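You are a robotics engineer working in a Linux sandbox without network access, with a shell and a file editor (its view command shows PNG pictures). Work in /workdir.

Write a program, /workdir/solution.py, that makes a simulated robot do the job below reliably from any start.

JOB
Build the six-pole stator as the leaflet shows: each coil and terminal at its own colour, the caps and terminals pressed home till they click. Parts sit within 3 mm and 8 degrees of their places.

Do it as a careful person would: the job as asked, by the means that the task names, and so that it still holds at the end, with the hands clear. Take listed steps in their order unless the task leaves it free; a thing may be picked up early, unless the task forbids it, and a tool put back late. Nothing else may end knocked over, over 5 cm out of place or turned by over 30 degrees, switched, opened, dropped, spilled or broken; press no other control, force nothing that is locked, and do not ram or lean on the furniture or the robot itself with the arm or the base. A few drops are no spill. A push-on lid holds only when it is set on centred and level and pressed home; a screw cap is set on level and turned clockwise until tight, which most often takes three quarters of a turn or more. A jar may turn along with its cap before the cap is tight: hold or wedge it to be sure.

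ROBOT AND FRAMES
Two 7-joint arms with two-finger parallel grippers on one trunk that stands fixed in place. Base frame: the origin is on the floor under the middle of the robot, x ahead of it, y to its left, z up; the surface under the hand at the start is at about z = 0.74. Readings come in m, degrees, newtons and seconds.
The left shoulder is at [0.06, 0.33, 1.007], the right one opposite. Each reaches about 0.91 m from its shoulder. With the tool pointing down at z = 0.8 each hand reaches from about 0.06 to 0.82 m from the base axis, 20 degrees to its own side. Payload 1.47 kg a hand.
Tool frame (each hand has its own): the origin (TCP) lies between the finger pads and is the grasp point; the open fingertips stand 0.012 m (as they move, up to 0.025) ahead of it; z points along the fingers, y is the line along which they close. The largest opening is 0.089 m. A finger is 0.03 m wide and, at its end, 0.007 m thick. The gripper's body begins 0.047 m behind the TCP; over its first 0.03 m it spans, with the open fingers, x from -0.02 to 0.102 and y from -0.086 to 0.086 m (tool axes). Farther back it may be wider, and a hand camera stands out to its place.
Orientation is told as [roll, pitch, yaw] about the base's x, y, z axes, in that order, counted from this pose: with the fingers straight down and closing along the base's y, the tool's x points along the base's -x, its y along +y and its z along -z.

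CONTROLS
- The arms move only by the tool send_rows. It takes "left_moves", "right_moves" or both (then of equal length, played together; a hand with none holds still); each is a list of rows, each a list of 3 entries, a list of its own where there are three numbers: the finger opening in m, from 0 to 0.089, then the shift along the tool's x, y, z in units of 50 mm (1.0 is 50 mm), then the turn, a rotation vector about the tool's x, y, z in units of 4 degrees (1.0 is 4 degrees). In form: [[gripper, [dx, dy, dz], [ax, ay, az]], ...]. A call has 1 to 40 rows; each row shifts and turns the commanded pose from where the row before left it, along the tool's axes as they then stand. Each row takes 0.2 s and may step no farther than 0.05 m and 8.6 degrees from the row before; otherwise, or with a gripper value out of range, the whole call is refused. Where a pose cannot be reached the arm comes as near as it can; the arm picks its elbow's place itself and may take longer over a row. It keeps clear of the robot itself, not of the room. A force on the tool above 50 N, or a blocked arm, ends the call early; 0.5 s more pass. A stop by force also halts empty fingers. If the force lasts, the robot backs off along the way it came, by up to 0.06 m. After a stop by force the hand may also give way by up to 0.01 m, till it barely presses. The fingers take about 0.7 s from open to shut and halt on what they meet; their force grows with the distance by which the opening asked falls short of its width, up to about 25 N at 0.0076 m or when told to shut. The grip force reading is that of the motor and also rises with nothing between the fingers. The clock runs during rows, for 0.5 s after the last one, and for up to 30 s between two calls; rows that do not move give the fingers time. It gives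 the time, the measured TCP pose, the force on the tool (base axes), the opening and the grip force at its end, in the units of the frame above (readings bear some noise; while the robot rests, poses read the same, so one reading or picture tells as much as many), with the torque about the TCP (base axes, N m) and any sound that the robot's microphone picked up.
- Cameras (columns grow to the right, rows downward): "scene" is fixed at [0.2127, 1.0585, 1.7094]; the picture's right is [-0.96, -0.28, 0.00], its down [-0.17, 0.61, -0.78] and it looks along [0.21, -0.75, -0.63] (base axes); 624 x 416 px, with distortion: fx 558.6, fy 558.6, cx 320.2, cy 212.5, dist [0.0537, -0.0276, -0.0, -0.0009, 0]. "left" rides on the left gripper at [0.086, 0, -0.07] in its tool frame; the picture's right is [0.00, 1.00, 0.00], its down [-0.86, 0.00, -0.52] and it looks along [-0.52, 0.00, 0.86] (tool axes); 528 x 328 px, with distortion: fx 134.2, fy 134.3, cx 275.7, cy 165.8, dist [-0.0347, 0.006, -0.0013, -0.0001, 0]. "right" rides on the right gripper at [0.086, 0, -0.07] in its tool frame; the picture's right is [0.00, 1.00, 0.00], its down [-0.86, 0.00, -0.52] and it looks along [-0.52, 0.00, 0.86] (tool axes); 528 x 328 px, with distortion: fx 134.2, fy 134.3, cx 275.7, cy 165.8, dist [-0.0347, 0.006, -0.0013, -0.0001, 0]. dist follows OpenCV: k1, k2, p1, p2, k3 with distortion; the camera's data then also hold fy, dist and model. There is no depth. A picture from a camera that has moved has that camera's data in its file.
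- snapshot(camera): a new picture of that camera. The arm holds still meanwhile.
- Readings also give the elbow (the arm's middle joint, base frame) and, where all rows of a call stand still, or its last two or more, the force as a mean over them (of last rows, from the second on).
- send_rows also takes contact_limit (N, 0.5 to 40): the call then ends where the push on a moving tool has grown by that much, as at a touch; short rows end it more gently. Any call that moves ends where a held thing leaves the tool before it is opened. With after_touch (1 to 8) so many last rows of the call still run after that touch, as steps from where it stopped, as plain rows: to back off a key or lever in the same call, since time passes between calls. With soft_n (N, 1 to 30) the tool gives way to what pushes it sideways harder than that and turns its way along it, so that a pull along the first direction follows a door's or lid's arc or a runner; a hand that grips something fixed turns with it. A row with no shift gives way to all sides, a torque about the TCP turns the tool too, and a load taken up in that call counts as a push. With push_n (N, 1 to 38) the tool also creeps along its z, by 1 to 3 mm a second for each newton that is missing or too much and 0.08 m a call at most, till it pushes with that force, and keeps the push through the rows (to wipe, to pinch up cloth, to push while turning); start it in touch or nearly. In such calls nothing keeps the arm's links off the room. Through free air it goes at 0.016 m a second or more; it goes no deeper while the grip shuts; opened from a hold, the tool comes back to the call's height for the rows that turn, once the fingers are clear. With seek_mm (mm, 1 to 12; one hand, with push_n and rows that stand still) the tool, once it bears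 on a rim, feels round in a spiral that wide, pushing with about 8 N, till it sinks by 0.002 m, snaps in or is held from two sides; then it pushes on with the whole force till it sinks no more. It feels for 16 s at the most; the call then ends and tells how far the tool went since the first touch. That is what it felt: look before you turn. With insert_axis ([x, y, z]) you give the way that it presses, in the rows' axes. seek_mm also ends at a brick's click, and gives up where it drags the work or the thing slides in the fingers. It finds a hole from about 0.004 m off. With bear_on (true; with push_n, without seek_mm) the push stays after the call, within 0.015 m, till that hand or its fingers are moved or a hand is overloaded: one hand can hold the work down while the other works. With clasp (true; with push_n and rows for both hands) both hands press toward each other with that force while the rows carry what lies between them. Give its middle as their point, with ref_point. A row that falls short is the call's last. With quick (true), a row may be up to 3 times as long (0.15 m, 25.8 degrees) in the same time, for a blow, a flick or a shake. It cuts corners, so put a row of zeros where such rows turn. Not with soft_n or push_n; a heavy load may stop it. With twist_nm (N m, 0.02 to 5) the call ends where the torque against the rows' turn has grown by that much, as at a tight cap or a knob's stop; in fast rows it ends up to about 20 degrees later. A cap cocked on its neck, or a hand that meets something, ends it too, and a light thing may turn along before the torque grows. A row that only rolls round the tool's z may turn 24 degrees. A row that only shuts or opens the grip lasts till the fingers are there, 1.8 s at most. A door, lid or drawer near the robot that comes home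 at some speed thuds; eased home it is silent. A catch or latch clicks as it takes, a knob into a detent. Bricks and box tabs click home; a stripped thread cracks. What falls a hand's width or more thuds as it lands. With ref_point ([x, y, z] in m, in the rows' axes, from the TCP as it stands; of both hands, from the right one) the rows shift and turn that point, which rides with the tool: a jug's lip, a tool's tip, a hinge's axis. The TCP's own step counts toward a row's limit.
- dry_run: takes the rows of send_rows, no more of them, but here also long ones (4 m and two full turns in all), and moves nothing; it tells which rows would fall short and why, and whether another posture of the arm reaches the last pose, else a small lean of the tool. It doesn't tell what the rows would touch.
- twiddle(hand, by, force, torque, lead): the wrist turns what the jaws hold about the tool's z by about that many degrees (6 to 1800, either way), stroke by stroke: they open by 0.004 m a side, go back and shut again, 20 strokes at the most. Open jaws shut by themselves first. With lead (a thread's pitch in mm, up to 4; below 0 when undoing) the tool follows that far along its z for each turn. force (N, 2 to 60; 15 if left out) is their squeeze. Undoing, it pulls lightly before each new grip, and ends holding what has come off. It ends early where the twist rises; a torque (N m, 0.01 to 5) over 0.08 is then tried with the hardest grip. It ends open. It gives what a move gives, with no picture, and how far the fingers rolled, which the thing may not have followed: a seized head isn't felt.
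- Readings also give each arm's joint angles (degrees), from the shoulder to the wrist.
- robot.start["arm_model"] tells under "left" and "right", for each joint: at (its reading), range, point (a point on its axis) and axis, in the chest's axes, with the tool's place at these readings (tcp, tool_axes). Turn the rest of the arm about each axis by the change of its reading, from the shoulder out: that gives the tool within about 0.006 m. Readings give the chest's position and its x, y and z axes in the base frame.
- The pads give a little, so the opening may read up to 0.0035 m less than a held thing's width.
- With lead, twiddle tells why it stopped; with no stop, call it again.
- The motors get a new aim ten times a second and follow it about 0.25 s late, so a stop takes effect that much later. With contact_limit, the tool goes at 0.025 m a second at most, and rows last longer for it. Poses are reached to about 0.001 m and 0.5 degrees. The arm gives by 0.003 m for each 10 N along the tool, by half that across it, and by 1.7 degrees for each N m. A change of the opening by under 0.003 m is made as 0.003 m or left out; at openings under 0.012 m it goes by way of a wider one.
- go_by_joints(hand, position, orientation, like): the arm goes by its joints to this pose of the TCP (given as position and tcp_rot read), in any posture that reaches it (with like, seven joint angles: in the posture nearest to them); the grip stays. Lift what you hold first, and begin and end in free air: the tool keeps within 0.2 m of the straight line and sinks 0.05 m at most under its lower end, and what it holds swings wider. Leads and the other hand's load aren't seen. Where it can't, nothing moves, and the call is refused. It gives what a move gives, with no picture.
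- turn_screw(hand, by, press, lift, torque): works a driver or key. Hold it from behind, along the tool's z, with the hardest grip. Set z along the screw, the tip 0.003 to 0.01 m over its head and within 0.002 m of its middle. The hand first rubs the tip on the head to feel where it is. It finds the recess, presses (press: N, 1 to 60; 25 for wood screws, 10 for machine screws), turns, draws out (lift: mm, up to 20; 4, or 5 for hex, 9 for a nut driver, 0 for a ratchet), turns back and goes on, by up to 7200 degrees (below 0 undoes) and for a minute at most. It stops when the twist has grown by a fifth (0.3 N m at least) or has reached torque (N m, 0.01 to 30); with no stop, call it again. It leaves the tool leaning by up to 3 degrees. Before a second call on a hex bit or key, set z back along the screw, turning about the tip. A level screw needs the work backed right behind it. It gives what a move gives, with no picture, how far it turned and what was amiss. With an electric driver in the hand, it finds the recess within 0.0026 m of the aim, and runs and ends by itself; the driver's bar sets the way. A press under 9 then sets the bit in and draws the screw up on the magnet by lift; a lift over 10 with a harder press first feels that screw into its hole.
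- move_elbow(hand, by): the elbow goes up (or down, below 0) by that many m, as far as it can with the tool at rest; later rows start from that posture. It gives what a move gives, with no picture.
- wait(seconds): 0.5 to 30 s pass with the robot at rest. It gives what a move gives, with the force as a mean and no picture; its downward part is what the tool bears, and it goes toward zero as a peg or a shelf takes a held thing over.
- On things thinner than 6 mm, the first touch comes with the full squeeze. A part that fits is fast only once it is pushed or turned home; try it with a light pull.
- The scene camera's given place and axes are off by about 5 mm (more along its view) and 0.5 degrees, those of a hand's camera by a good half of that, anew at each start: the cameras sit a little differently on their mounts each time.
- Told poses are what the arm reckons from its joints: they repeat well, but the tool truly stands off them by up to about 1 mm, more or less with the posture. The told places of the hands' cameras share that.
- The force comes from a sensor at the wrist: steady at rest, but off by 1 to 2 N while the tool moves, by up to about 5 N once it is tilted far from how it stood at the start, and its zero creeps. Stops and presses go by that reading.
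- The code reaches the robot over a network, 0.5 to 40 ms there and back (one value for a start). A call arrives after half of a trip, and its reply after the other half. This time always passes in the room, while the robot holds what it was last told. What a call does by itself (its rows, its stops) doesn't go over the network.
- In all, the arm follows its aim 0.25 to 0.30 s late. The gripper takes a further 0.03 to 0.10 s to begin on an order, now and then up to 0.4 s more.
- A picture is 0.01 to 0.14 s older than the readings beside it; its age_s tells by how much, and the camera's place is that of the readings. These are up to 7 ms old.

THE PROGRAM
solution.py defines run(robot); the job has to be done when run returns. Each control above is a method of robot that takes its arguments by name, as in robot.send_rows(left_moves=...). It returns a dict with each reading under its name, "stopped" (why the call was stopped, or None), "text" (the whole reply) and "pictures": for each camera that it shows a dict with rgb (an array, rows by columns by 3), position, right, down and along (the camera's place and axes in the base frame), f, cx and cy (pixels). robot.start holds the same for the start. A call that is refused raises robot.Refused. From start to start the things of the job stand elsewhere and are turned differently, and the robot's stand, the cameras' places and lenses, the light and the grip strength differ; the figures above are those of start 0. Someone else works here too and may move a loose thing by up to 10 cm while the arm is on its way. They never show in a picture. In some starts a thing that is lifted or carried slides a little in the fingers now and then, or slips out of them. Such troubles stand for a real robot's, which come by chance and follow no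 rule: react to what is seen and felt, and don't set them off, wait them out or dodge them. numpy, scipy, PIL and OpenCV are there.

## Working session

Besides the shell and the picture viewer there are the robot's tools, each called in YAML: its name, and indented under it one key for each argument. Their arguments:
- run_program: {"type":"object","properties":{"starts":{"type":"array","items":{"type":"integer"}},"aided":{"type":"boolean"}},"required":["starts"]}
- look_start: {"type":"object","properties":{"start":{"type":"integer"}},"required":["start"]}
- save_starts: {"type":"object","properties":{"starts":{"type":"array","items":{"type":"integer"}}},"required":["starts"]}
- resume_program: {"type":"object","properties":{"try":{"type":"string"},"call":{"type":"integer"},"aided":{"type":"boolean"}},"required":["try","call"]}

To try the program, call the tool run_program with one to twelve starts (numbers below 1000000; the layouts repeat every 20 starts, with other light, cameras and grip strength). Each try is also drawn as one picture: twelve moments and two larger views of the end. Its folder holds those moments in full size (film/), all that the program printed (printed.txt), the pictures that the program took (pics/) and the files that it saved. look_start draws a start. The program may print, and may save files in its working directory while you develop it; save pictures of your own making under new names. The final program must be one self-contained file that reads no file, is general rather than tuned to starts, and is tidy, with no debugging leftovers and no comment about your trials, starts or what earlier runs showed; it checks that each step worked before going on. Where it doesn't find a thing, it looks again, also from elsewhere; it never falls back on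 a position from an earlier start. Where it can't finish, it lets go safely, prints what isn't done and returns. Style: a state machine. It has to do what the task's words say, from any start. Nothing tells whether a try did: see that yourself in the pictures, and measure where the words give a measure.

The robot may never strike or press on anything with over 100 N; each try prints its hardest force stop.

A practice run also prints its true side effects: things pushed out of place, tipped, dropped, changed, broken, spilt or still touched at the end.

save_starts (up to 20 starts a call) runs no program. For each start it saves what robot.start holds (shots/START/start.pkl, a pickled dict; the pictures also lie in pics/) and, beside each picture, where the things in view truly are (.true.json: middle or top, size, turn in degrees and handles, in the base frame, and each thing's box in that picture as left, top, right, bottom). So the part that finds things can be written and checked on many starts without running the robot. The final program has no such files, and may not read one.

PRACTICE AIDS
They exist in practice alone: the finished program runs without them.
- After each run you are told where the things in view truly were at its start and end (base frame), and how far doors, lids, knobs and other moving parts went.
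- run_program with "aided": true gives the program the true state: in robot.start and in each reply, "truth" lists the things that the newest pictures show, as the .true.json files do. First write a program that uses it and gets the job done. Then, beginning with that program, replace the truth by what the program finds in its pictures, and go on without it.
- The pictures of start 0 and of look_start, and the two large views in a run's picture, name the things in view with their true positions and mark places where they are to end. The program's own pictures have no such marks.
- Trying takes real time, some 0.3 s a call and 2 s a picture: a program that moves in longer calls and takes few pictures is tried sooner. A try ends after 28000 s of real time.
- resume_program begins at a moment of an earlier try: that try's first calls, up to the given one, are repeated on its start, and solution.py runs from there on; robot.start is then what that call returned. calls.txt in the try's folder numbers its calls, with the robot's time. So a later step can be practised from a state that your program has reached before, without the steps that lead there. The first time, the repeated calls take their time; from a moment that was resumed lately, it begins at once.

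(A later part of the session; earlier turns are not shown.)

```bash
cd /workdir; cat src/g_build.py src/z_run.py
```

```text
# ------------------------------------------------------------------ the job

ON_TABLE = freedom([5, 5, 0.001], [0.001, 0.001, 20])
ASKEW = freedom([5, 5, 1.5], [4, 4, 20])
ALL_THINGS = [(kind, '') for kind in FIXTURES] + [(step.kind, step.colour) for steps in ORDER for step in steps]

# Where a hand looks from, beside the housing on its own side: ahead, outward, height, and its turn.
LOOKOUTS = ((0.1, 0.15, 0.97, 0), (0.12, 0.4, 0.97, 30), (-0.1, 0.42, 0.97, 50), (-0.02, 0.28, 0.95, 180),
            (0.0, 0.02, 0.9, 180), (0.0, 0.02, 0.9, 90), (-0.02, 0.0, 0.9, 0), (0.0, 0.0, 0.9, -90))


# Offsets (mm) from where the pictures put a seat, in the order in which they are tried.
SIDEWAYS = ((0, 0), (0, 0.7), (0, -0.7), (0, 1.4), (0, -1.4))
AROUND = ((0, 0), (1, 0), (-1, 0), (0, 1), (0, -1), (1.2, 1.2), (-1.2, -1.2), (1.2, -1.2), (-1.2, 1.2))
HARDEST_PRESS = 47
MOST_MOVES = 12


def looking_down(x, y, z, yaw):
    return tool_pose([x, y, z], [0, 0, yaw])


class Builder:
    """The state machine. Each state is a method that returns the next one."""

    def __init__(self, robot):
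        self.robot = robot
        self.arms = [Arm(robot, side) for side in ('left', 'right')]
        self.cameras = {arm: Camera(robot.start['pictures'][arm.side], arm.pose) for arm in self.arms}
        self.things, self.mat, self.arm = [], np.array(BENCH), None
        self.seated, self.move, self.held, self.first_look = {}, None, None, None
        self.lost_at, self.moves, self.searches = [], 0, 0

    def run(self):
        state = self.survey
        while state:
            state = state()

    # -------------------------------------------------------------- helpers

    @property
    def planner(self):
        return Planner(self.arms, self.things, self.mat, self.arm)

    def one(self, kind):
        return next((thing for thing in self.things if thing.kind == kind), None)

    def others(self, *things):
        return [thing for thing in self.things if thing not in things]

    def missing(self):
        return list((Counter(ALL_THINGS) - Counter((thing.kind, thing.colour) for thing in self.things)).elements())

    def look(self):
        picture = self.robot.snapshot(camera=self.arm.side)['pictures'][self.arm.side]
        return View(self.cameras[self.arm], picture, self.arm.width)

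    def travel(self, goal, load=None):
        """Takes the working hand over all things to the pose. Tells whether it got there."""
        arm = self.arm
        *way, goal = self.planner.route(arm, goal, load)
        if not arm.move(*way):
            return False
        if arm.astray():
            higher = at_height(arm.aim, max(arm.aim[2, 3], TABLE + 0.2))
            arm.aim = arm.pose
            if not arm.move(at_height(arm.aim, max(arm.aim[2, 3], higher[2, 3]))):
                return False
            arm.jump(higher)
        if apart(arm.aim, goal)[0] > MM and not arm.move(goal, stride=0.015):
            return False
        arm.trim()
        return not arm.stopped

    def park(self):
        outward = np.sign(self.arm.chain.shoulder[1])
        self.travel(looking_down(0.32, 0.56 * outward, 1.04, 45 * outward))
        self.arm = None

    def use(self, arm):
        if self.arm not in (None, arm):
            self.park()
        self.arm = arm

    def look_from(self, x, y, z, yaw):
        self.travel(self.planner.within_reach(self.arm, looking_down(x, y, z, yaw)))
        return self.look()

    # -------------------------------------------------------------- states: getting to know the bench

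    def survey(self):
        """Finds the housing, measures each camera's mount on it, and then finds all the other things."""
        left, right = self.arms
        self.use(right)
        views = [View(self.cameras[arm], self.robot.start['pictures'][arm.side], arm.width) for arm in self.arms]
        for arm in (left, right):
            self.use(arm)
            outward = np.sign(arm.chain.shoulder[1])
            own = [self.look_from(0.38, 0.13 * outward, 0.97, 5 * outward)]
            for x, y, yaw in ((0.46, 0, 0), (0.42, 0.3, -30), (0.42, -0.05, -40), (0.4, 0.1, 180)):
                if not (self.one('housing') and self.one('leaflet')):
                    own.append(self.look_from(x, y * outward, 1.0, yaw * outward))
                    wanted = [(kind, '') for kind in ('housing', 'leaflet') if not self.one(kind)]
                    self.things += find(views + own, wanted, self.things, find_mat(views + own))
            housing = self.one('housing')
            if housing is None:
                return self.finish
            x, y = housing.pose[:2, 3]
            own += [self.look_from(x + ahead, y + aside * outward, z, yaw * outward) for ahead, aside, z, yaw in LOOKOUTS]
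            housing.pose = climb(own, housing.shape, housing.pose, ON_TABLE, every=10)
            for reaches in ((6, 5, 4, 3, 2), (3, 2, 1.5, 1.2)):
                adjust(own, [(housing, housing.pose, ON_TABLE * 2)], reaches=reaches, mounts=True)
                refine(own, housing, [], ON_TABLE)
            views += own
        views = views[2:]
        self.mat = find_mat(views)
        self.things = [housing]
        self.add(views, self.mat, False)
        return self.choose

    def add(self, views, area, fallen):
        """Looks for the missing things in the pictures."""
        found = find(views, self.missing(), self.things, area, fallen)
        self.things += found
        for thing in found:
            best = sorted(views, key=lambda view: -view.rewards_of(thing.shape, thing.pose[None], 5)[1].sum())[:5]
            refine(best, thing, self.others(thing), self.play_of(thing))

    def search(self):
        """Looks for missing things from several sides: where they were last, and then all over the mat."""
        self.searches += 1
        if self.searches > MOST_MOVES:
            return self.finish
        x, y = self.one('housing').pose[:2, 3]
        rounds = [[(*place[:2], 0.92, yaw) for yaw in (0, 100, 200, 290)] for place in self.lost_at[-1:]]
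        rounds += [[(x + ahead, y + aside * outward, z, yaw * outward) for ahead, aside, z, yaw in LOOKOUTS[:6]] for outward in (1, -1)]
        rounds[1:] = sorted(rounds[1:], key=lambda poses: abs(poses[0][1] - rounds[0][0][1]))
        views, self.lost_at = [], []
        for poses in rounds:
            if self.arm is None or np.linalg.norm(self.arm.chain.shoulder[:2] - poses[1][:2]) > 0.62:
                self.use(min(self.arms, key=lambda arm: np.linalg.norm(arm.chain.shoulder[:2] - poses[1][:2])))
            self.arm.opening = OPEN
            views += [self.look_from(*pose) for pose in poses]
            self.forget_moved(views)
            self.add(views, self.mat, True)
            if not self.missing():
                break
        return self.choose

    def forget_moved(self, views):
        """Forgets the loose things that the pictures no longer show in their places. Tells whether there were any."""
        gone = []
        for thing in self.things:
            near = [view for view in views if np.linalg.norm(view.pose[:3, 3] - thing.centre) < 0.33]
            if near and thing.kind not in FIXTURES and thing not in self.seated.values():
                for view in near:
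                    view.hide_behind(self.others(thing))
                merit, area = quality(near, thing)
                if merit < 0 and area > 30:
                    gone.append(thing)
                    log('   gone', fmt(thing), merit, area)
        for thing in gone:
            self.forget(thing)
        return bool(gone)

    def forget(self, thing):
        self.things = self.others(thing)
        self.lost_at.append(thing.centre)

    # -------------------------------------------------------------- states: fetching a part

    def open_steps(self):
        return next(filter(None, ([step for step in steps if step not in self.seated] for steps in ORDER)), [])

    def choose(self):
        """Plans the next move for the leaflet's next step."""
        steps = self.open_steps()
        if not steps:
            return self.finish
        parts = [thing for thing in self.others(*self.seated.values()) if (thing.kind, thing.colour) == steps[0][:2]]
        self.move = self.planner.plan(parts, steps)
        if self.move is None:
            self.lost_at += [part.centre for part in parts]
            self.things = self.others(*parts)
            return self.search
        self.moves += 1
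        if self.moves > MOST_MOVES:
            return self.finish
        self.use(self.move.arm)
        log('  plan', fmt(self.move.part), self.move.arm.side, self.move.step, 'cost', round(self.move.cost, 1), 'pick', tool_angles(self.move.part.pose @ self.move.grasp.tool), 'goal', self.move.goal[:3, 3] * 1e3, tool_angles(self.move.goal @ self.move.grasp.tool))
        return self.approach

    def approach(self):
        """Goes to the part, and checks on the way that it and its neighbours still are where they were."""
        arm, part, planned = self.arm, self.move.part, self.move.part.pose
        hover = backed(planned @ self.move.grasp.tool, 0.04)
        arm.opening = self.move.opening
        if not self.travel(raised(hover, 0.055)):
            return self.choose
        views = [self.look()]
        if self.forget_moved(views):
            return self.search
        arm.move(hover, stride=0.015)
        views.append(self.look())
        share = refine(views, part, self.others(part), self.play_of(part))
        log('  seen', fmt(part), share, quality(views, part), part.results, np.array(apart(planned, part.pose)) * (1e3, 1))
        if share < 0.3 or quality(views, part)[0] < 0.2:
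            self.forget(part)
            return self.search
        if part.kind in ROUND:
            part.pose = unrolled(part.pose, planned)
        distance, degrees = apart(planned, part.pose)
        return self.grasp if distance < 4 * MM and degrees < 7 else self.choose

    def play_of(self, thing):
        """How far a resting thing may be from its reckoned pose."""
        if is_upright(thing.pose) and is_square(thing.pose):
            return ON_TABLE
        points = apply(thing.pose, thing.shape.points)
        propped = any(other.shape.gap(apply(inverse(other.pose), points)).min() < 0 for other in self.others(thing))
        return ON_TABLE if thing.kind in ROUND and is_square(thing.pose) and not propped else ASKEW

    def grasp(self):
        """Comes down on the part, shuts the fingers and measures how the part sits in them."""
        arm, part, grasp = self.arm, self.move.part, self.move.grasp
        tool = part.pose @ grasp.tool
        arm.move(backed(tool, 0.025), stride=0.01)
        arm.trim()
        arm.feel(tool, 5, 0.004)
        if apart(arm.pose, tool)[0] < 3 * MM:
            arm.grip(0)
            if self.holding():
                view = self.look()
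                poses = [at_height(view.tool @ shift(y=y * MM) @ inverse(grasp.tool), part.pose[2, 3]) for y in (0, -1.5, 1.5)]
                share = best_fit([view], part, poses, shift(*part.centre), freedom([1.5, 1.5, 0.2], [0.5, 0.5, 2]), self.others(part))
                self.held, self.things, self.first_look = inverse(view.tool) @ part.pose, self.others(part), view
                log('  held', share, quality([view], part), self.off_nominal())
                return self.carry
            arm.grip(self.move.opening)
        arm.move(backed(arm.aim, 0.04), stride=0.01)
        self.forget(part)
        return self.search

    def off_nominal(self):
        d = self.held @ self.move.grasp.tool
        return (apply(d, (0, 0, 0.02)) - (0, 0, 0.02)) * 1e3, np.degrees(rotvec(d))

    def holding(self):
        return -5 * MM < self.arm.width - self.move.grasp.width < 3 * MM

    def carry(self):
        """Lifts the part and takes it to just above its goal."""
        arm, move = self.arm, self.move
        hover = raised(move.goal, SEATS[move.part.kind].hover * MM if move.step else 0.012) @ inverse(self.held)
        if arm.move(raised(arm.aim, 0.02), stride=0.008):
            self.travel(hover, apply(self.held, move.part.shape.corners))
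        if not self.holding():
            return self.dropped
        return self.align if apart(arm.pose, hover)[0] < 5 * MM else self.put_aside

    def dropped(self):
        """The part has left the fingers."""
        self.lost_at.append(apply(self.arm.pose @ self.held, self.move.part.shape.centre))
        self.held = None
        self.arm.move(raised(self.arm.aim, 0.03), stride=0.01)
        return self.search

    # -------------------------------------------------------------- states: fitting it

    def align(self):
        """Measures in one picture how the part sits in the hand, and where its seat is."""
        move, part, view = self.move, self.move.part, self.look()
        part.pose = self.first_look.tool @ self.held
        share = stayed(self.first_look, view, part)
        log('  stayed', share, np.percentile(DEBUG[-1][1][DEBUG[-1][0] > 0], [10, 30, 50, 70, 90]) if (DEBUG[-1][0] > 0).any() else None)
        pads, part.pose = view.tool @ shift(z=0.02), view.tool @ self.held
        if share < 0.55:
            share = self.find_in_hand(view, pads)
            self.held, self.first_look = inverse(view.tool) @ part.pose, view
            log('  SLID', share, self.off_nominal())
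            if move.step and (part.kind in ROUND or share < 0.55 or lean_of(move.goal @ inverse(self.held)) > 12):
                return self.put_aside
        loose = [] if part.kind in ROUND else [(part, pads, freedom([0.4, 0.3, 0.4], [0.5, 1, 0.7]))]
        if move.step:
            base = self.one(SEATS[part.kind].base)
            before = base.pose
            loose.append((base, base.pose, freedom([1.5, 1.5, 0.3], [0.01, 0.01, 0.3])))
            shares = adjust([view], loose, self.things + [part] * (part.kind in ROUND))
            self.held = inverse(view.tool) @ part.pose
            log('  tight', shares, self.off_nominal())
        if not move.step:
            return self.set_down
        log('  base', (base.pose - before)[:3, 3] * 1e3, fmt(base))
        goal = seat_pose(move.step, base)
        self.move = move._replace(goal=unrolled(goal, part.pose) if part.kind in ROUND else goal)
        base.pose = before
        return self.insert

    def find_in_hand(self, view, pads):
        """Finds a part that has slid between the pads. Tells what share of its edges was found."""
        part, scores = self.move.part, []
        start, steps = inverse(pads) @ part.pose, np.arange(-7.5, 7.6, 1.5) * MM
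        view.hide_behind(self.things)
        for x, z, angle in itertools.product(steps, steps[::2], range(-40, 41, 5)):
            part.pose = pads @ shift(x, 0, z) @ turn('y', angle) @ start
            scores.append((edge_score(view, part), part.pose))
        poses = [pose for _, pose in sorted(scores, key=lambda entry: -entry[0])[:12]]
        return best_fit([view], part, poses, pads, freedom([2, 0.3, 2], [0.5, 4, 0.7]), self.things)

    def insert(self):
        """Lowers the part into its seat by feel, trying beside the seat if it is held up."""
        arm, kind = self.arm, self.move.part.kind
        seat, tool = SEATS[kind], self.move.goal @ inverse(self.held)
        ways = self.move.goal[:3, :2] * MM
        above = seat.hover * MM
        arm.clicks = 0
        if kind == 'coil':
            above, inward = 0.039, shift(*ways @ (-1.5, 0))
            arm.move(raised(inward @ tool, seat.hover * MM), stride=0.005)
            arm.trim()
            if not arm.feel(raised(inward @ tool, above), 5, 0.003):
                return self.put_aside if self.holding() else self.dropped
            tool = shift(*ways @ (0.3, 0)) @ tool
        for offset in SIDEWAYS if kind == 'coil' else AROUND:
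            aim = shift(*ways @ offset) @ tool
            arm.move(raised(aim, above), stride=0.005)
            arm.trim()
            arm.feel(raised(aim, (seat.release if kind == 'wedge' else -2) * MM), {'coil': 6, 'cap': 9, 'terminal': 6}.get(kind, 4), 0.003 if kind in ('coil', 'wedge') else 0.0015)
            log('  peck', offset, (arm.pose - aim)[:3, 3] * 1e3)
            if not self.holding():
                return self.dropped
            if arm.pose[2, 3] - aim[2, 3] < seat.inside * MM:
                return self.release
            arm.move(at_height(arm.aim, aim[2, 3] + above), stride=0.005)
        return self.put_aside

    def put_aside(self):
        """The part can't be fitted as it is held: it goes back on the mat, to be taken anew."""
        arm, part = self.arm, self.move.part
        goal = self.planner.laying_down(arm, part, self.held)
        if goal is None:
            return self.finish
        self.move = self.move._replace(goal=goal, step=None)
        return self.carry

    def set_down(self):
        """Lowers the part on to the mat."""
        arm, tool = self.arm, self.move.goal @ inverse(self.held)
        arm.move(raised(tool, 0.008), stride=0.005)
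        arm.feel(raised(tool, -1.5 * MM), 3, 0.0015)
        return self.release if self.holding() else self.dropped

    def release(self):
        """Opens the fingers and draws the hand back."""
        arm, move, part = self.arm, self.move, self.move.part
        arm.grip(max(arm.width + (4.5 if move.step else 10) * MM, 0.0125))
        part.pose, self.held = move.goal, None
        self.things.append(part)
        arm.move(backed(arm.aim, 0.025), raised(backed(arm.aim, 0.04), 0.015), stride=0.01)
        return self.check if move.step else self.choose

    def check(self):
        """Looks whether the part stands in its seat."""
        move, part = self.move, self.move.part
        self.arm.grip(0.06)
        view = self.look()
        base = self.one(SEATS[part.kind].base)
        before = base.pose
        shares = adjust([view], [(part, part.pose, freedom([0.5, 0.5, 3], [1, 1, 2])), (base, base.pose, freedom([1, 1, 0.3], [0.01, 0.01, 0.3]))], self.things, (4, 3, 2, 1.5, 1.2))
        view.hide_behind(self.others(part))
        d = inverse(seat_pose(move.step, base)) @ part.pose
        log('  check', shares, quality([view], part), d[:3, 3] * 1e3, np.degrees(rotvec(d)))
        base.pose = before
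        if part.kind != 'ring':
            part.pose = move.goal
        else:
            part.pose = seat_pose(move.step, base) @ d
        if quality([view], part)[0] < 0:
            self.forget(part)
            return self.search
        if part.kind in ROUND:
            return self.press
        self.seated[move.step], self.moves, self.searches = part, 0, 0
        return self.choose

    def press(self):
        """Presses the part home with the shut fingertips, harder and harder till it clicks."""
        move, part = self.move, self.move.part
        arm, tool = self.planner.pressing(apply(part.pose, (0, 0, part.shape.corners[:, 2].max())))
        self.use(arm)
        arm.opening = 0
        self.travel(raised(tool, 0.012))
        arm.feel(raised(tool, -0.003), 3, 0.0015)
        for force in (12, 22, 30, 38):
            arm.send(arm.still(10), push_n=force, soft_n=2)
            log('  press', force, (arm.pose - tool)[:3, 3] * 1e3, arm.force, arm.clicks)
            if arm.clicks:
                break
        arm.aim = arm.pose
        arm.move(raised(tool, 0.05), stride=0.005)
        arm.trim()
        self.arm.grip(0.06)
        self.look()
        self.seated[move.step], self.moves, self.searches = part, 0, 0
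        return self.choose

    def finish(self):
        if self.arm:
            self.park()
        left = [step for steps in ORDER for step in steps if step not in self.seated]
        print('Not done: ' + ', '.join(f'{step.colour} {step.kind} at {step.angle} degrees'.strip() for step in left) if left else 'Done.')


def run(robot):
    Builder(robot).run()
```

```bash
cd /workdir; ls dev runs /tmp/*.py; cat dev/rec.py dev/p_ring.py dev/lib.py dev/sm.py dev/lg.py dev/plantest.py
```

```text
/tmp/t.py
/tmp/t1.py
/tmp/t10.py
/tmp/t11.py
/tmp/t12.py
/tmp/t13.py
/tmp/t2.py
/tmp/t3.py
/tmp/t4.py
/tmp/t5.py
/tmp/t6.py
/tmp/t7.py
/tmp/t8.py
/tmp/t9.py
/tmp/v.py

dev:
ba.py
ba4.pkl
base.py
colstat.py
e1.py
e2.py
e3.py
e4.py
e5.py
e6.py
e7.py
e8.py
e9.py
exp.py
fit.py
geo.py
kin.py
lg.py
lib.py
mock.py
mont.py
p_ring.py
plantest.py
reach.py
rec.py
sh.py
sm.py

runs:
002_start1
003_start1
004_start1
005_start1
006_start1
007_start1
008_start1
009_start1
010_start1
011_start21
012_start20
012_start27
012_start31
012_start35
012_start36
012_start42
013_start20
013_start27
013_start31
013_start42
014_start20
014_start42
015_start43
015_start44
015_start45
015_start46
015_start48
015_start49
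mock

# ---- dev recorder
import pickle, time as _time, traceback
np.set_printoptions(precision=1,suppress=True,linewidth=190)
SHOTS=[]; STATE=['start']
def fmt(t):
    p=t.pose; tilt=np.degrees(np.arccos(np.clip(p[2,2],-1,1)))
    return f'{str(t):16s} {p[0,3]*1e3:7.1f} {p[1,3]*1e3:7.1f} {p[2,3]*1e3-740:5.1f} yaw {heading(p[:3,0]) if tilt<45 else heading(-p[:3,2]):6.1f} tilt {tilt:5.1f}'
LOG=open('log.txt','w')
def log(*a): print(*a,file=LOG,flush=True)
class Spy:
    def __init__(s,robot): s.r=robot; s.start=robot.start; s.Refused=robot.Refused; s.last=robot.start; s.n=0
    def snapshot(s,camera):
        r=s.r.snapshot(camera=camera); s.n+=1; b=s.b
        SHOTS.append(dict(tag=STATE[0],cam=camera,pic=r['pictures'][camera],truth=r.get('truth'),last={k:v for k,v in s.last.items() if k not in('pictures','truth')},
            error=b.cameras[b.arm].error.copy(),held=b.held,part=b.move and (b.move.part.kind,b.move.part.colour,b.move.part.pose,b.move.grasp.tool,b.move.goal,b.move.step and tuple(b.move.step)),things=[(t.kind,t.colour,t.pose.copy()) for t in b.things]))
        log(f'   [{s.n}] shot {len(SHOTS)-1}'); return r
    def __getattr__(s,name):
        f=getattr(s.r,name)
        def g(**k):
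            r=f(**k); s.n+=1
            if name=='dry_run': return r
            s.last=r; h=k.get('hand') or ('left' if 'left_moves' in k else 'right')
            ex=[l for l in r['text'].split('\n') if not l.startswith(('left_','right_','chest','time','stopped','left joints','right joints'))]
            log(f"   [{s.n}] {name[:4]} {h[0]} t{r['time']:.0f} n{len(k.get(h+'_moves',[]))}",np.array(r[h+'_position'])*1e3,r[h+'_tcp_rot'],'F',r[h+'_contact_force'],'w',round(r[h+'_width']*1e3,1),(r['stopped'] or '')[:60],*ex)
            return r
        return g
def run(robot):
    pickle.dump({k:v for k,v in robot.start.items()},open('start.pkl','wb'))
    spy=Spy(robot); b=spy.b=Builder(spy); state=b.survey
    if 'prepare' in globals(): state=prepare(b) or state
    try:
        while state:
            STATE[0]=state.__name__; log('STATE',STATE[0],getattr(b,'move',None) and (str(b.move.part),b.move.step and b.move.step.angle)); t=_time.process_time(); state=state()
            if _time.process_time()-t>3: log('   cpu',round(_time.process_time()-t,1))
            if STATE[0] in('survey','search'):
                for t in b.things: log('  ',fmt(t),round(float(getattr(t,'merit',0)),2))
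                log('missing',b.missing(),b.mat.ravel()*1e3,[(c.error[:3]*1e3,np.degrees(c.error[3:])*10) for c in b.cameras.values()])
                if STATE[0]=='survey': pickle.dump(dict(things=[(t.kind,t.colour,t.pose) for t in b.things],mat=b.mat,errors={a.side:c.error for a,c in b.cameras.items()}),open('world.pkl','wb'))
    except Exception: log(traceback.format_exc()); print(traceback.format_exc()[-600:])
    pickle.dump(SHOTS,open('shots.pkl','wb'))
def prepare(b):
    for steps in ORDER[:4]:
        for s in steps: b.seated[s]=None
import sys,pickle,json,time,glob,os
sys.path.insert(0,'/workdir/dev')
from mont import mont
for f in sorted(glob.glob('/workdir/src/[a-y]_*.py')): exec(compile(open(f).read(),f,'exec'))
np.set_printoptions(precision=2,suppress=True,linewidth=190)
def load(run):
    S=pickle.load(open(f'/workdir/runs/{run}/shots.pkl','rb')); cams={}
    p=f'/workdir/runs/{run}/start.pkl'
    if os.path.exists(p):
        st=pickle.load(open(p,'rb'))
        for h in ('left','right'): cams[h]=Camera(st['pictures'][h],tool_pose(st[h+'_position'],st[h+'_tcp_rot']))
    for s in S:
        h=s['cam']; l=s['last']
        if h not in cams: cams[h]=Camera(s['pic'],tool_pose(l[h+'_position'],l[h+'_tcp_rot']))
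    return S,cams
def view(S,cams,i):
    s=S[i]; return View(cams[s['cam']],s['pic'],s['last'][s['cam']+'_width'])
def truths(S):
    out=[]
    for s in S:
        for t in s['truth'] or []:
            n=t['name']; c=np.array(t['centre'])
            if any(np.linalg.norm(c-o[1])<0.004 for o in out): continue
            out.append((t,c))
    T=[]
    for t,c in out:
        n=t['name']; col=n.split('-')[0].split()[0]; P=shift(c[0],c[1],t['foot_top_z'][0])@turn('z',t['yaw'])
        if 'coil' in n: T.append(Thing('coil',col,P@shift(-0.0015)))
        elif 'wedge' in n: T.append(Thing('wedge','',P@shift(0.0011)))
        elif 'ring' in n: T.append(Thing('ring','',P@turn('z',90)))
        elif 'cap' in n: T.append(Thing('cap','',P))
        elif 'terminal' in n and t['size'][2]<0.02: T.append(Thing('terminal',col,P@shift(z=0.007)@turn('y',-90)@shift(z=-0.0185)))
    return T
def overlay(v,things,scale=3,crop=None,mask=True):
    im=cv2.resize(v.rgb.astype(np.uint8),None,fx=scale,fy=scale,interpolation=cv2.INTER_CUBIC)
    if mask:
        m=cv2.resize(v.covered.reshape(v.rgb.shape[:2]).astype(np.uint8),None,fx=scale,fy=scale,interpolation=cv2.INTER_NEAREST)
        im[(m>0)&(cv2.erode(m,np.ones((3,3)))==0)]=(0,255,255)
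    for t in things:
        v.hide_behind([o for o in things if o is not t])
        if hasattr(t.shape,'edge_points'):
            p,miss,r,w=v.edges(t,1.5); uv=v.camera.pixels(p)
        else:
            h=t.shape.hulls[0]; n=len(h)//2; pr=[(i,(i+1)%n) for i in range(n)]+[(i,i+n) for i in range(n)]
            uv=v.camera.pixels(apply(inverse(v.pose)@t.pose,np.concatenate([np.linspace(h[a],h[b],60) for a,b in pr]))); w=np.ones(len(uv)); miss=0*w
        for q,ww,m in zip(uv,w,miss):
            x,y=((q+0.5)*scale-0.5).round().astype(int)
            im[max(y,0):y+1+(scale>3),max(x,0):x+1+(scale>3)]=(0,255,0) if ww>0.1 and abs(m)<0.5 else (255,0,255)
    if crop is not None:
        c=v.camera.pixels(apply(inverse(v.pose),crop[0])); r=crop[1]
        im=cv2.getRectSubPix(im,(2*r*scale,2*r*scale),tuple(float(a) for a in ((c+0.5)*scale).round()))
    return im[::-1,::-1].copy()
def fmt(t):
    p=t.pose; tilt=np.degrees(np.arccos(np.clip(p[2,2],-1,1)))
    return f'{str(t):16s} {p[0,3]*1e3:7.1f} {p[1,3]*1e3:7.1f} {p[2,3]*1e3-740:5.1f} yaw {heading(p[:3,0]) if tilt<45 else heading(-p[:3,2]):6.1f} tilt {tilt:5.1f}'
def log(*a): pass
def shot(S,cams,i):
    s=S[i]; cams[s['cam']].error=s['error']; v=view(S,cams,i); T=[Thing(*t) for t in s['things']]
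    p=s.get('part') and Thing(*s['part'][:3])
    if p and s.get('held') is not None: p.pose=v.tool@s['held']
    return v,T,p
def bright(im,g=.6): return (255*(im/255.)**g).astype(np.uint8)
import re,sys,glob
for d in sorted(sum((glob.glob(f'/workdir/runs/{a}*') for a in sys.argv[1:]),[])):
    L=open(d+'/log.txt').read().split('\n'); out=[]; cur=''
    for l in L:
        l=re.sub(r'np\.float\d+\(([^)]*)\)',r'\1',l)
        if l.startswith('  plan'):
            out.append(cur); w=l.split(); k=[x for x in w if x in('coil','wedge','ring','cap','terminal')][0]; cur=k[:2]+('L' if 'left' in l else 'R')+('>' if 'None' in l else '')
        elif l.startswith('  stayed') and float(l.split()[1])<0.7: cur+=' s%.2f'%float(l.split()[1])
        elif l.startswith('  SLID'): cur+=' SLID'
        elif l.startswith('  peck'): cur+=' p%.0f'%float(l.strip(']').split()[-1])
        elif l.startswith('  press') and l.split()[-1]!='0': cur+=' P'+l.split()[1]
        elif l.startswith('STATE') and l.split()[1] not in('survey','choose','approach','grasp','carry','align','insert','release','check','press','set_down','finish'): cur+=' '+l.split()[1][:4].upper()
        elif 'go_b' in l: cur+=' j'
        elif 'Traceback' in l: cur+=' CRASH'
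        elif 'REFUSED' in l: cur+=' REF'
        elif 'pop' in l: cur+=' POP'
        elif 'thud' in l: cur+=' thud'
    out.append(cur); print(d.split('/')[-1],re.sub(r'( SEAR( j)*){3,}',' SEAR*',' | '.join(out)).replace('p-0','p0')[:1200])
"""lg.py RUN [from_regex] [n] [-a]: compact log"""
import sys,re
a=[x for x in sys.argv[1:] if x!='-a']; full='-a' in sys.argv
L=open(f'/workdir/runs/{a[0]}/log.txt').read().split('\n'); on=len(a)<2; n=int(a[2]) if len(a)>2 else 80; out=[]; shots=''
for l in L:
    if not on and re.search(a[1],l): on=True
    if not on: continue
    l=re.sub(r'np\.float\d+\(([^)]*)\)',r'\1',l); l=re.sub(r'array\(([^)]*)\)',r'\1',l); l=re.sub(r'(\.\d\d)\d+',r'\1',l); l=re.sub(r'stops so far.*','',l); l=re.sub(r'stopped in row (\d+) \(\w+ hand\): the ',r'STOP\1 ',l)
    if re.match(r'   [a-z]',l) and 'gone' not in l or l.startswith('    p'): continue
    m=re.match(r'   \[(\d+)\] shot (\d+)',l)
    if m: shots+=f'#{m[2]}@{m[1]} '; continue
    if not full and (re.match(r'   \[',l) and not re.search('heard|passed|left the|block',l) or re.match(r'STATE (grasp|carry|release|approach|check|choose|insert|align|press)',l)): continue
    l=re.sub(r'\s+',' ',l).replace('[ ','[').replace(',','').replace('force on the tool','').strip()
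    out.append((shots+l)[:190]); shots=''
    if len(out)>=n: break
print('\n'.join(out))
exec(open('/workdir/dev/lib.py').read())
def test(run):
    w=pickle.load(open(f'/workdir/runs/{run}/world.pkl','rb')); st=pickle.load(open(f'/workdir/runs/{run}/start.pkl','rb'))
    b=Builder(type('R',(),dict(start=st))); b.things=[Thing(*t) for t in w['things']]; b.mat=w['mat']; out=[]; t0=time.time()
    for n in range(40):
        steps=b.open_steps()
        if not steps: break
        parts=[t for t in b.others(*b.seated.values()) if (t.kind,t.colour)==steps[0][:2]]; t=time.time()
        m=b.planner.plan(parts,steps)
        if m is None:
            out.append(f'NONE {steps[0]} {[fmt(p) for p in parts]}'); p=parts[0] if parts else Thing(*steps[0][:2],None); p.pose=seat_pose(steps[0],b.one(SEATS[p.kind].base)); b.seated[steps[0]]=p
            if not parts: b.things.append(p)
            continue
        a,g=lean_of(m.part.pose@m.grasp.tool),lean_of(m.goal@m.grasp.tool)
        out.append(f"{m.part.kind[:4]}{m.arm.side[0].upper()}{m.step.angle if m.step else '>'+str((m.goal[:2,3]*1e3).astype(int))}:{m.cost:.1f}"+(f'({a:.0f}/{g:.0f})' if max(a,g)>3 else '')+(f'[{time.time()-t:.0f}s]' if time.time()-t>2 else ''))
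        b.arm=m.arm; m.part.pose=m.goal
        if m.step: b.seated[m.step]=m.part
    print(run,round(time.time()-t0),' '.join(out))
for r in sys.argv[1:]: test(r)
```

```bash
cd /workdir; ls runs/015_start45 runs/015_start45/film start0/pics; cat runs/015_start45/printed.txt | head; cat /tmp/t5.py; cat dev/mock.py; cat dev/sh.py dev/mont.py; cat /tmp/t12.py; ls pics | tail -30
```

```text
runs/015_start45:
calls.txt
film
film.png
log.txt
pics
printed.txt
shots.pkl
solution.py
start.pkl
world.pkl

runs/015_start45/film:
00_0s.png
01_41s.png
02_83s.png
03_121s.png
04_201s.png
05_279s.png
06_383s.png
07_536s.png
08_744s.png
09_873s.png
10_1022s.png
11_1187s.png

start0/pics:
000_left.json
000_left.png
000_right.json
000_right.png
000_scene.json
000_scene.png
Done.
exec(open('/workdir/dev/mock.py').read()); os.chdir('/tmp'); exec(open('/workdir/dev/p_ring.py').read()); exec(open('/workdir/dev/rec.py').read())
st=pickle.load(open('/workdir/runs/013_start20/start.pkl','rb')); w=pickle.load(open('/workdir/runs/013_start20/world.pkl','rb'))
T=[Thing(*t) for t in w['things']]
m=Mock(st,T); 
oj=m.go_by_joints
def gj(**k):
    r=oj(**k); b=SPY[0].b; h=k['hand']
    if HELD: r[h+'_width']=b.move.grasp.width; HELD[0].pose=m.arms[h]['pose']@HELD[1]
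    return r
m.go_by_joints=gj
os_=m.send_rows
def sr(**k):
    r=os_(**k)
    b=SPY[0].b
    h='left' if 'left_moves' in k else 'right'
    if m.arms[h]['w']==0 and b.move and STATE[0]!='press':
        r[h+'_width']=b.move.grasp.width
        if not HELD: t=min(T,key=lambda t:np.linalg.norm(t.centre-b.move.part.centre)); HELD.extend([t,inverse(m.arms[h]['pose'])@t.pose])
        HELD[0].pose=m.arms[h]['pose']@HELD[1]
    elif m.arms[h]['w']>0: HELD.clear()
    if k.get('push_n',0)>20: r['text']='heard: snap'
    return r
m.send_rows=sr
SPY=[]; HELD=[]
_i=Spy.__init__
def ini(s,r): _i(s,r); SPY.append(s)
Spy.__init__=ini
MOST_MOVES=3
run(m); print(getattr(m,'bad',0),getattr(m,'jumps',0))
"""kinematic mock robot with a flat-shaded renderer; no physics"""
exec(open('/workdir/dev/lib.py').read())
RGB=dict(mat=(90,125,165),dark=(32,32,34),grey=(125,130,135),white=(200,205,210),cream=(160,160,125),wood=(180,150,115),brass=(170,150,70),track=(160,120,95),wire=(110,45,42),red=(190,50,52),green=(60,140,92),yellow=(210,180,55))
class Mock:
    class Refused(Exception): pass
    def __init__(s,start,things):
        s.start=start; s.things=things; s.t=0; s.arms={}
        for h in('left','right'):
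            a=Arm(s,h); s.arms[h]=dict(chain=a.chain,pose=a.pose,q=a.joints,w=0.0888,cam=Camera(start['pictures'][h],a.pose))
    def reply(s):
        r=dict(stopped=None,text='',time=s.t)
        for h,a in s.arms.items():
            r.update({h+'_position':a['pose'][:3,3].tolist(),h+'_tcp_rot':tool_angles(a['pose']).round(2).tolist(),h+'_contact_force':[0,0,0],h+'_width':a['w'],h+'_joint angles':np.degrees(a['q']).tolist()})
        return r
    def send_rows(s,left_moves=None,right_moves=None,**k):
        h='left' if left_moves else 'right'; a=s.arms[h]; rows=left_moves or right_moves; assert 1<=len(rows)<=40
        for w,d,r in rows:
            assert np.linalg.norm(d)<=1 and np.linalg.norm(r)<=2.15 and 0<=w<=.089
            a['pose']=a['pose']@shift(*np.array(d)*.05)@spin(np.radians(np.array(r)*4)); a['w']=w; s.t+=.2
            q=a['chain'].follow(a['q'],a['pose'])
            if q is None or not a['chain'].allows(q): s.bad=getattr(s,'bad',0)+1
            if q is not None: a['q']=q
        return s.reply()
    def go_by_joints(s,hand,position,orientation,like=None):
        a=s.arms[hand]; a['pose']=tool_pose(position,orientation); a['q']=np.radians(like); s.jumps=getattr(s,'jumps',0)+1; return s.reply()
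    def snapshot(s,camera):
        a=s.arms[camera]; c=a['cam']; P=a['pose']@c.mount; pic=dict(s.start['pictures'][camera],position=P[:3,3],right=P[:3,0],down=P[:3,1],along=P[:3,2])
        v=View(c,pic,a['w']); v.hide_behind(s.things); im=np.array([RGB[k] for k in COLOURS],float)[v.known]*np.exp(c.mat-np.log(np.array(RGB['mat'])+6.))
        pic['rgb']=cv2.GaussianBlur(im.reshape(v.rgb.shape),(0,0),.6).clip(0,255).astype(np.uint8); return dict(pictures={camera:pic})
import sys,pickle; sys.path.insert(0,'/workdir/dev')
from mont import mont
S=pickle.load(open(sys.argv[1]+'/shots.pkl','rb'))
idx=[int(i) for i in sys.argv[4].split(',')] if len(sys.argv)>4 and sys.argv[4]!='all' else range(len(S))
crop=tuple(int(v) for v in sys.argv[5].split(',')) if len(sys.argv)>5 else None
print([(i,S[i]['tag']) for i in idx])
mont([S[i]['pic']['rgb'] for i in idx],'/tmp/a.png',float(sys.argv[2]),int(sys.argv[3]),True,crop)
import sys
from PIL import Image, ImageDraw
def mont(files,out,scale=2,cols=2,rot=False,crop=None):
    ims=[]
    for f in files:
        im=Image.open(f).convert('RGB') if isinstance(f,str) else Image.fromarray(f)
        if crop: im=im.crop(crop)
        if rot: im=im.rotate(180)
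        im=im.resize((int(im.width*scale),int(im.height*scale)),Image.BICUBIC)
        if isinstance(f,str): ImageDraw.Draw(im).text((4,4),f.split('/')[-1],fill=(255,255,0))
        ims.append(im)
    w=max(i.width for i in ims);h=max(i.height for i in ims)
    W=Image.new('RGB',(w*min(cols,len(ims)),h*((len(ims)+cols-1)//cols)))
    for i,im in enumerate(ims): W.paste(im,(w*(i%cols),h*(i//cols)))
    W.save(out)
if __name__=='__main__':
    mont(sys.argv[5:],sys.argv[1],float(sys.argv[2]),int(sys.argv[3]),int(sys.argv[4]))
import re,sys,glob,numpy as np
kind=sys.argv[1]
for d in sorted(glob.glob('/workdir/runs/'+sys.argv[2]+'*')):
    L=open(d+'/log.txt').read().split('\n'); on=False; cur=''
    for l in L:
        l=re.sub(r'np\.float\d+\(([^)]*)\)',r'\1',l); l=re.sub(r'array\(([^)]*)\)',r'\1',l); l=re.sub(r'(\.\d\d)\d+',r'\1',l); l=re.sub(r'\s+',' ',l).replace('[ ','[').replace(',','').replace(' ]',']')
        if l.startswith(' plan'):
            if on and 'p(' in cur: print(cur)
            on=kind in l.split('Step')[0]; m=re.search(r'angle=(-?\d+)',l); y=re.findall(r'\[([^\]]*)\]',l)[-1].split()[2]
            cur=f"{d[-2:]} {'L' if 'left' in l else 'R'} a{m[1] if m else ''} rel{(float(y)-float(m[1])+180)%360-180 if m else 0:.0f}"
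        elif l.startswith(' held'): cur+=' h'+l.split()[1]+''.join(re.findall(r'\[[^\]]*\]',l))
        elif l.startswith(' tight'): cur+=' t'+''.join(re.findall(r'\[[^\]]*\]',l))
        elif l.startswith(' base'): cur+=' b'+re.findall(r'\[[^\]]*\]',l)[0]
        elif l.startswith(' peck'): cur+=' p'+re.findall(r'\([^)]*\)',l)[0]+'%.0f'%float(l.strip(']').split()[-1])
    if on and 'p(' in cur: print(cur)
```

View /workdir/start0/pics/000_scene.png

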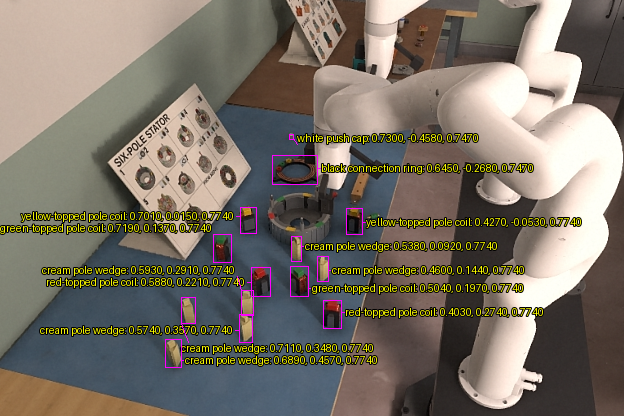

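```bash
cd /workdir; python3 dev/sm.py 015; for r in 43 44 45 46 48 49; do echo == $r; grep -m1 -B25 '^missing' runs/015_start$r/log.txt | grep -E 'terminal|block|housing'; done
```

```text
015_start43  j | coR p0 | coR j p0 | coR p0 | coR p0 | coR s0.62 p0 | coL s0.46 SLID p4 p4 p4 | weL p45 p46 p43 p45 p45 p45 p43 p45 p24 PUT_ | weL p45 p45 p22 p45 p45 p45 p54 p45 p9 | weL | weL s0.64 p43 p44 p9 | weL p9 | weL p9 | weL p43 p43 p9 | weR p9 | riR p0 | caR p1 P22 | caR p4 p5 p1 P22 | caR p1 P12 | teL j p2 P12 | teL> | teL j s0.60 p0 P12 | teL CRASH j
015_start44  | coR p0 | coR p0 | coR p0 | coR p0 | coL s0.67 p0 | coL s0.68 p0 | weL p9 | weL p9 | weL p10 | weL p10 | weL p10 | weL p9 | riL p14 p0 | caR p0 P30 | caR s0.65 p0 P22 | caR p0 P22 SEAR*
015_start45  j | coR p0 | coR p0 | coR p0 | coL p-1 | coL s0.44 SLID PUT_ s0.67 | coL | coL s0.65 p0 | coL | coL s0.50 SLID PUT_ | coL | coL p0 | weL p10 | weL p54 p8 | weL p9 | weL p10 | weL p9 | weL p53 p53 p9 | riL p14 p0 | caL s0.56 p1 P30 | caR SEAR j | caR s0.64 p0 P22 | caR p0 P30 | teR p0 P22 | teR p2 P22 | teR> | teR | teR s0.63 p0 P22
015_start46  j j j | coR p34 p36 p0 | coR p0 | coR s0.60 p0 | coR p-1 | coR p0 | coL p-1 | weL p44 p45 p9 | weL s0.31 SLID p10 | weL p30 p45 p10 | weL j p10 | weL j p9 | weL p43 p42 p10 | riR SEAR j j | riL p0 | caR p0 P22 | caR j p0 P22 | caR p0 P22 SEAR*
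015_start48  j | coR p0 | coR p0 | coR p0 | coR p0 | coR p0 | coR p0 | weR s0.65 p42 p45 p8 | weR p10 | weR DROP SEAR | weR p9 | weR | weR | weR p9 | weL s0.42 SLID p9 | weL p10 | riL SEAR j j j | riL p4 | caL p1 P30 | caR j p1 P22 | caR p0 P30 | teR SEAR j j j | teR SEAR j j j | teR SEAR j j j | teR SEAR j j j | teR DROP SEAR j j j | teR SEAR j j j j | teR SEAR j j j j | teR SEAR j j j j | teR SEAR j j j j | teR SEAR j j j j | teR SEAR j j j j | teR SEAR j j j j
015_start49  j j | coR p0 | coR p0 | coR p0 | coR p0 | coL p37 p11 p37 p37 p37 PUT_ s0.40 SLID | coL p37 p11 p38 p3 | coL p0 | weL p43 p45 p9 | weL p45 p45 p9 | weL p54 p23 p9 | weL j p9 | weL p44 p44 p22 p43 p31 p45 p9 | weL p45 p45 p42 p45 p10 | riL p14 p14 p18 p17 p12 p18 p16 p15 p18 PUT_ | riL SEAR | riL | riL p15 p0 | caL p7 p1 P30 | caL p5 p1 P22 | caR p4 p4 p0 P30 | teR j p2 P22 | teR p1 P22 | teR s0.53 SLID PUT_ PUT_ CRASH j
== 43
   housing            469.8   -29.5   0.0 yaw   -0.0 tilt   0.0 0.79
   block              350.1  -244.7   0.0 yaw  180.0 tilt   0.0 0.76
   yellow terminal    305.9  -299.9   7.0 yaw  -29.4 tilt  90.0 0.75
   green terminal     402.5  -248.8   7.0 yaw -121.5 tilt  90.0 0.66
   red terminal       321.4  -242.1   7.0 yaw  -44.5 tilt  90.0 0.65
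== 44
   housing            520.2    19.1   0.0 yaw   -0.1 tilt   0.0 0.78
   block              399.7  -195.5  -0.0 yaw  180.0 tilt   0.0 0.73
   green terminal     458.0  -104.2   7.0 yaw  -19.9 tilt  90.0 0.76
   yellow terminal    322.9  -280.6   7.0 yaw  155.8 tilt  90.0 0.73
missing [('terminal', 'red')] [ 300. -572.  976.  608.] [(array([-0. , -0.2,  5.4]), array([-2.1,  0.4,  3.9])), (array([ 2.3,  4.4, -0.3]), array([-0.4, -1.1, -1.8]))]
== 45
   housing            469.0    19.8  -0.0 yaw    0.0 tilt   0.0 0.76
   block              349.0  -195.1   0.0 yaw    0.1 tilt   0.0 0.78
   green terminal     361.3     0.3   7.0 yaw  -18.9 tilt  90.0 0.79
   yellow terminal    291.3  -153.2   7.0 yaw   78.5 tilt  90.0 0.74
   red terminal       293.1  -128.6   7.0 yaw  -90.2 tilt  90.0 0.65
== 46
   housing            518.5   -79.9   0.0 yaw   -0.1 tilt   0.0 0.64
   block              398.5  -294.2  -0.0 yaw  179.9 tilt   0.0 0.72
   yellow terminal    346.4  -370.6   7.0 yaw  151.3 tilt  90.0 0.7
   green terminal     351.1  -238.7   7.0 yaw   54.3 tilt  90.0 0.56
missing [('terminal', 'red')] [ 300. -668.  976.  508.] [(array([-0. , -0.8,  5. ]), array([-3.6, -3.4, -1.5])), (array([1.9, 3.9, 1.8]), array([0.1, 4.5, 0.8]))]
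== 48
   housing            419.5   -79.9  -0.0 yaw   -0.0 tilt   0.0 0.78
   block              299.7  -295.0   0.0 yaw  180.0 tilt   0.0 0.69
   green terminal     266.2  -217.3   7.0 yaw  -38.7 tilt  90.0 0.76
   red terminal       232.0  -245.4   7.0 yaw  134.1 tilt  90.0 0.68
missing [('terminal', 'yellow')] [ 200. -668.  888.  508.] [(array([ 0.8, -0.9, -5.2]), array([-1.2,  1.3, -0.5])), (array([0.8, 2.8, 1.7]), array([ 1.7,  3.2, -3.2]))]
== 49
   housing            420.7    20.7   0.0 yaw   -0.1 tilt   0.0 0.79
   block              300.9  -194.3  -0.0 yaw -180.0 tilt   0.0 0.8
   yellow terminal    384.1  -333.9   7.0 yaw -178.4 tilt  90.0 0.78
   green terminal     304.7   -74.0   7.0 yaw  -38.6 tilt  90.0 0.77
   red terminal       225.6  -199.3   7.0 yaw  140.5 tilt  90.0 0.65
```

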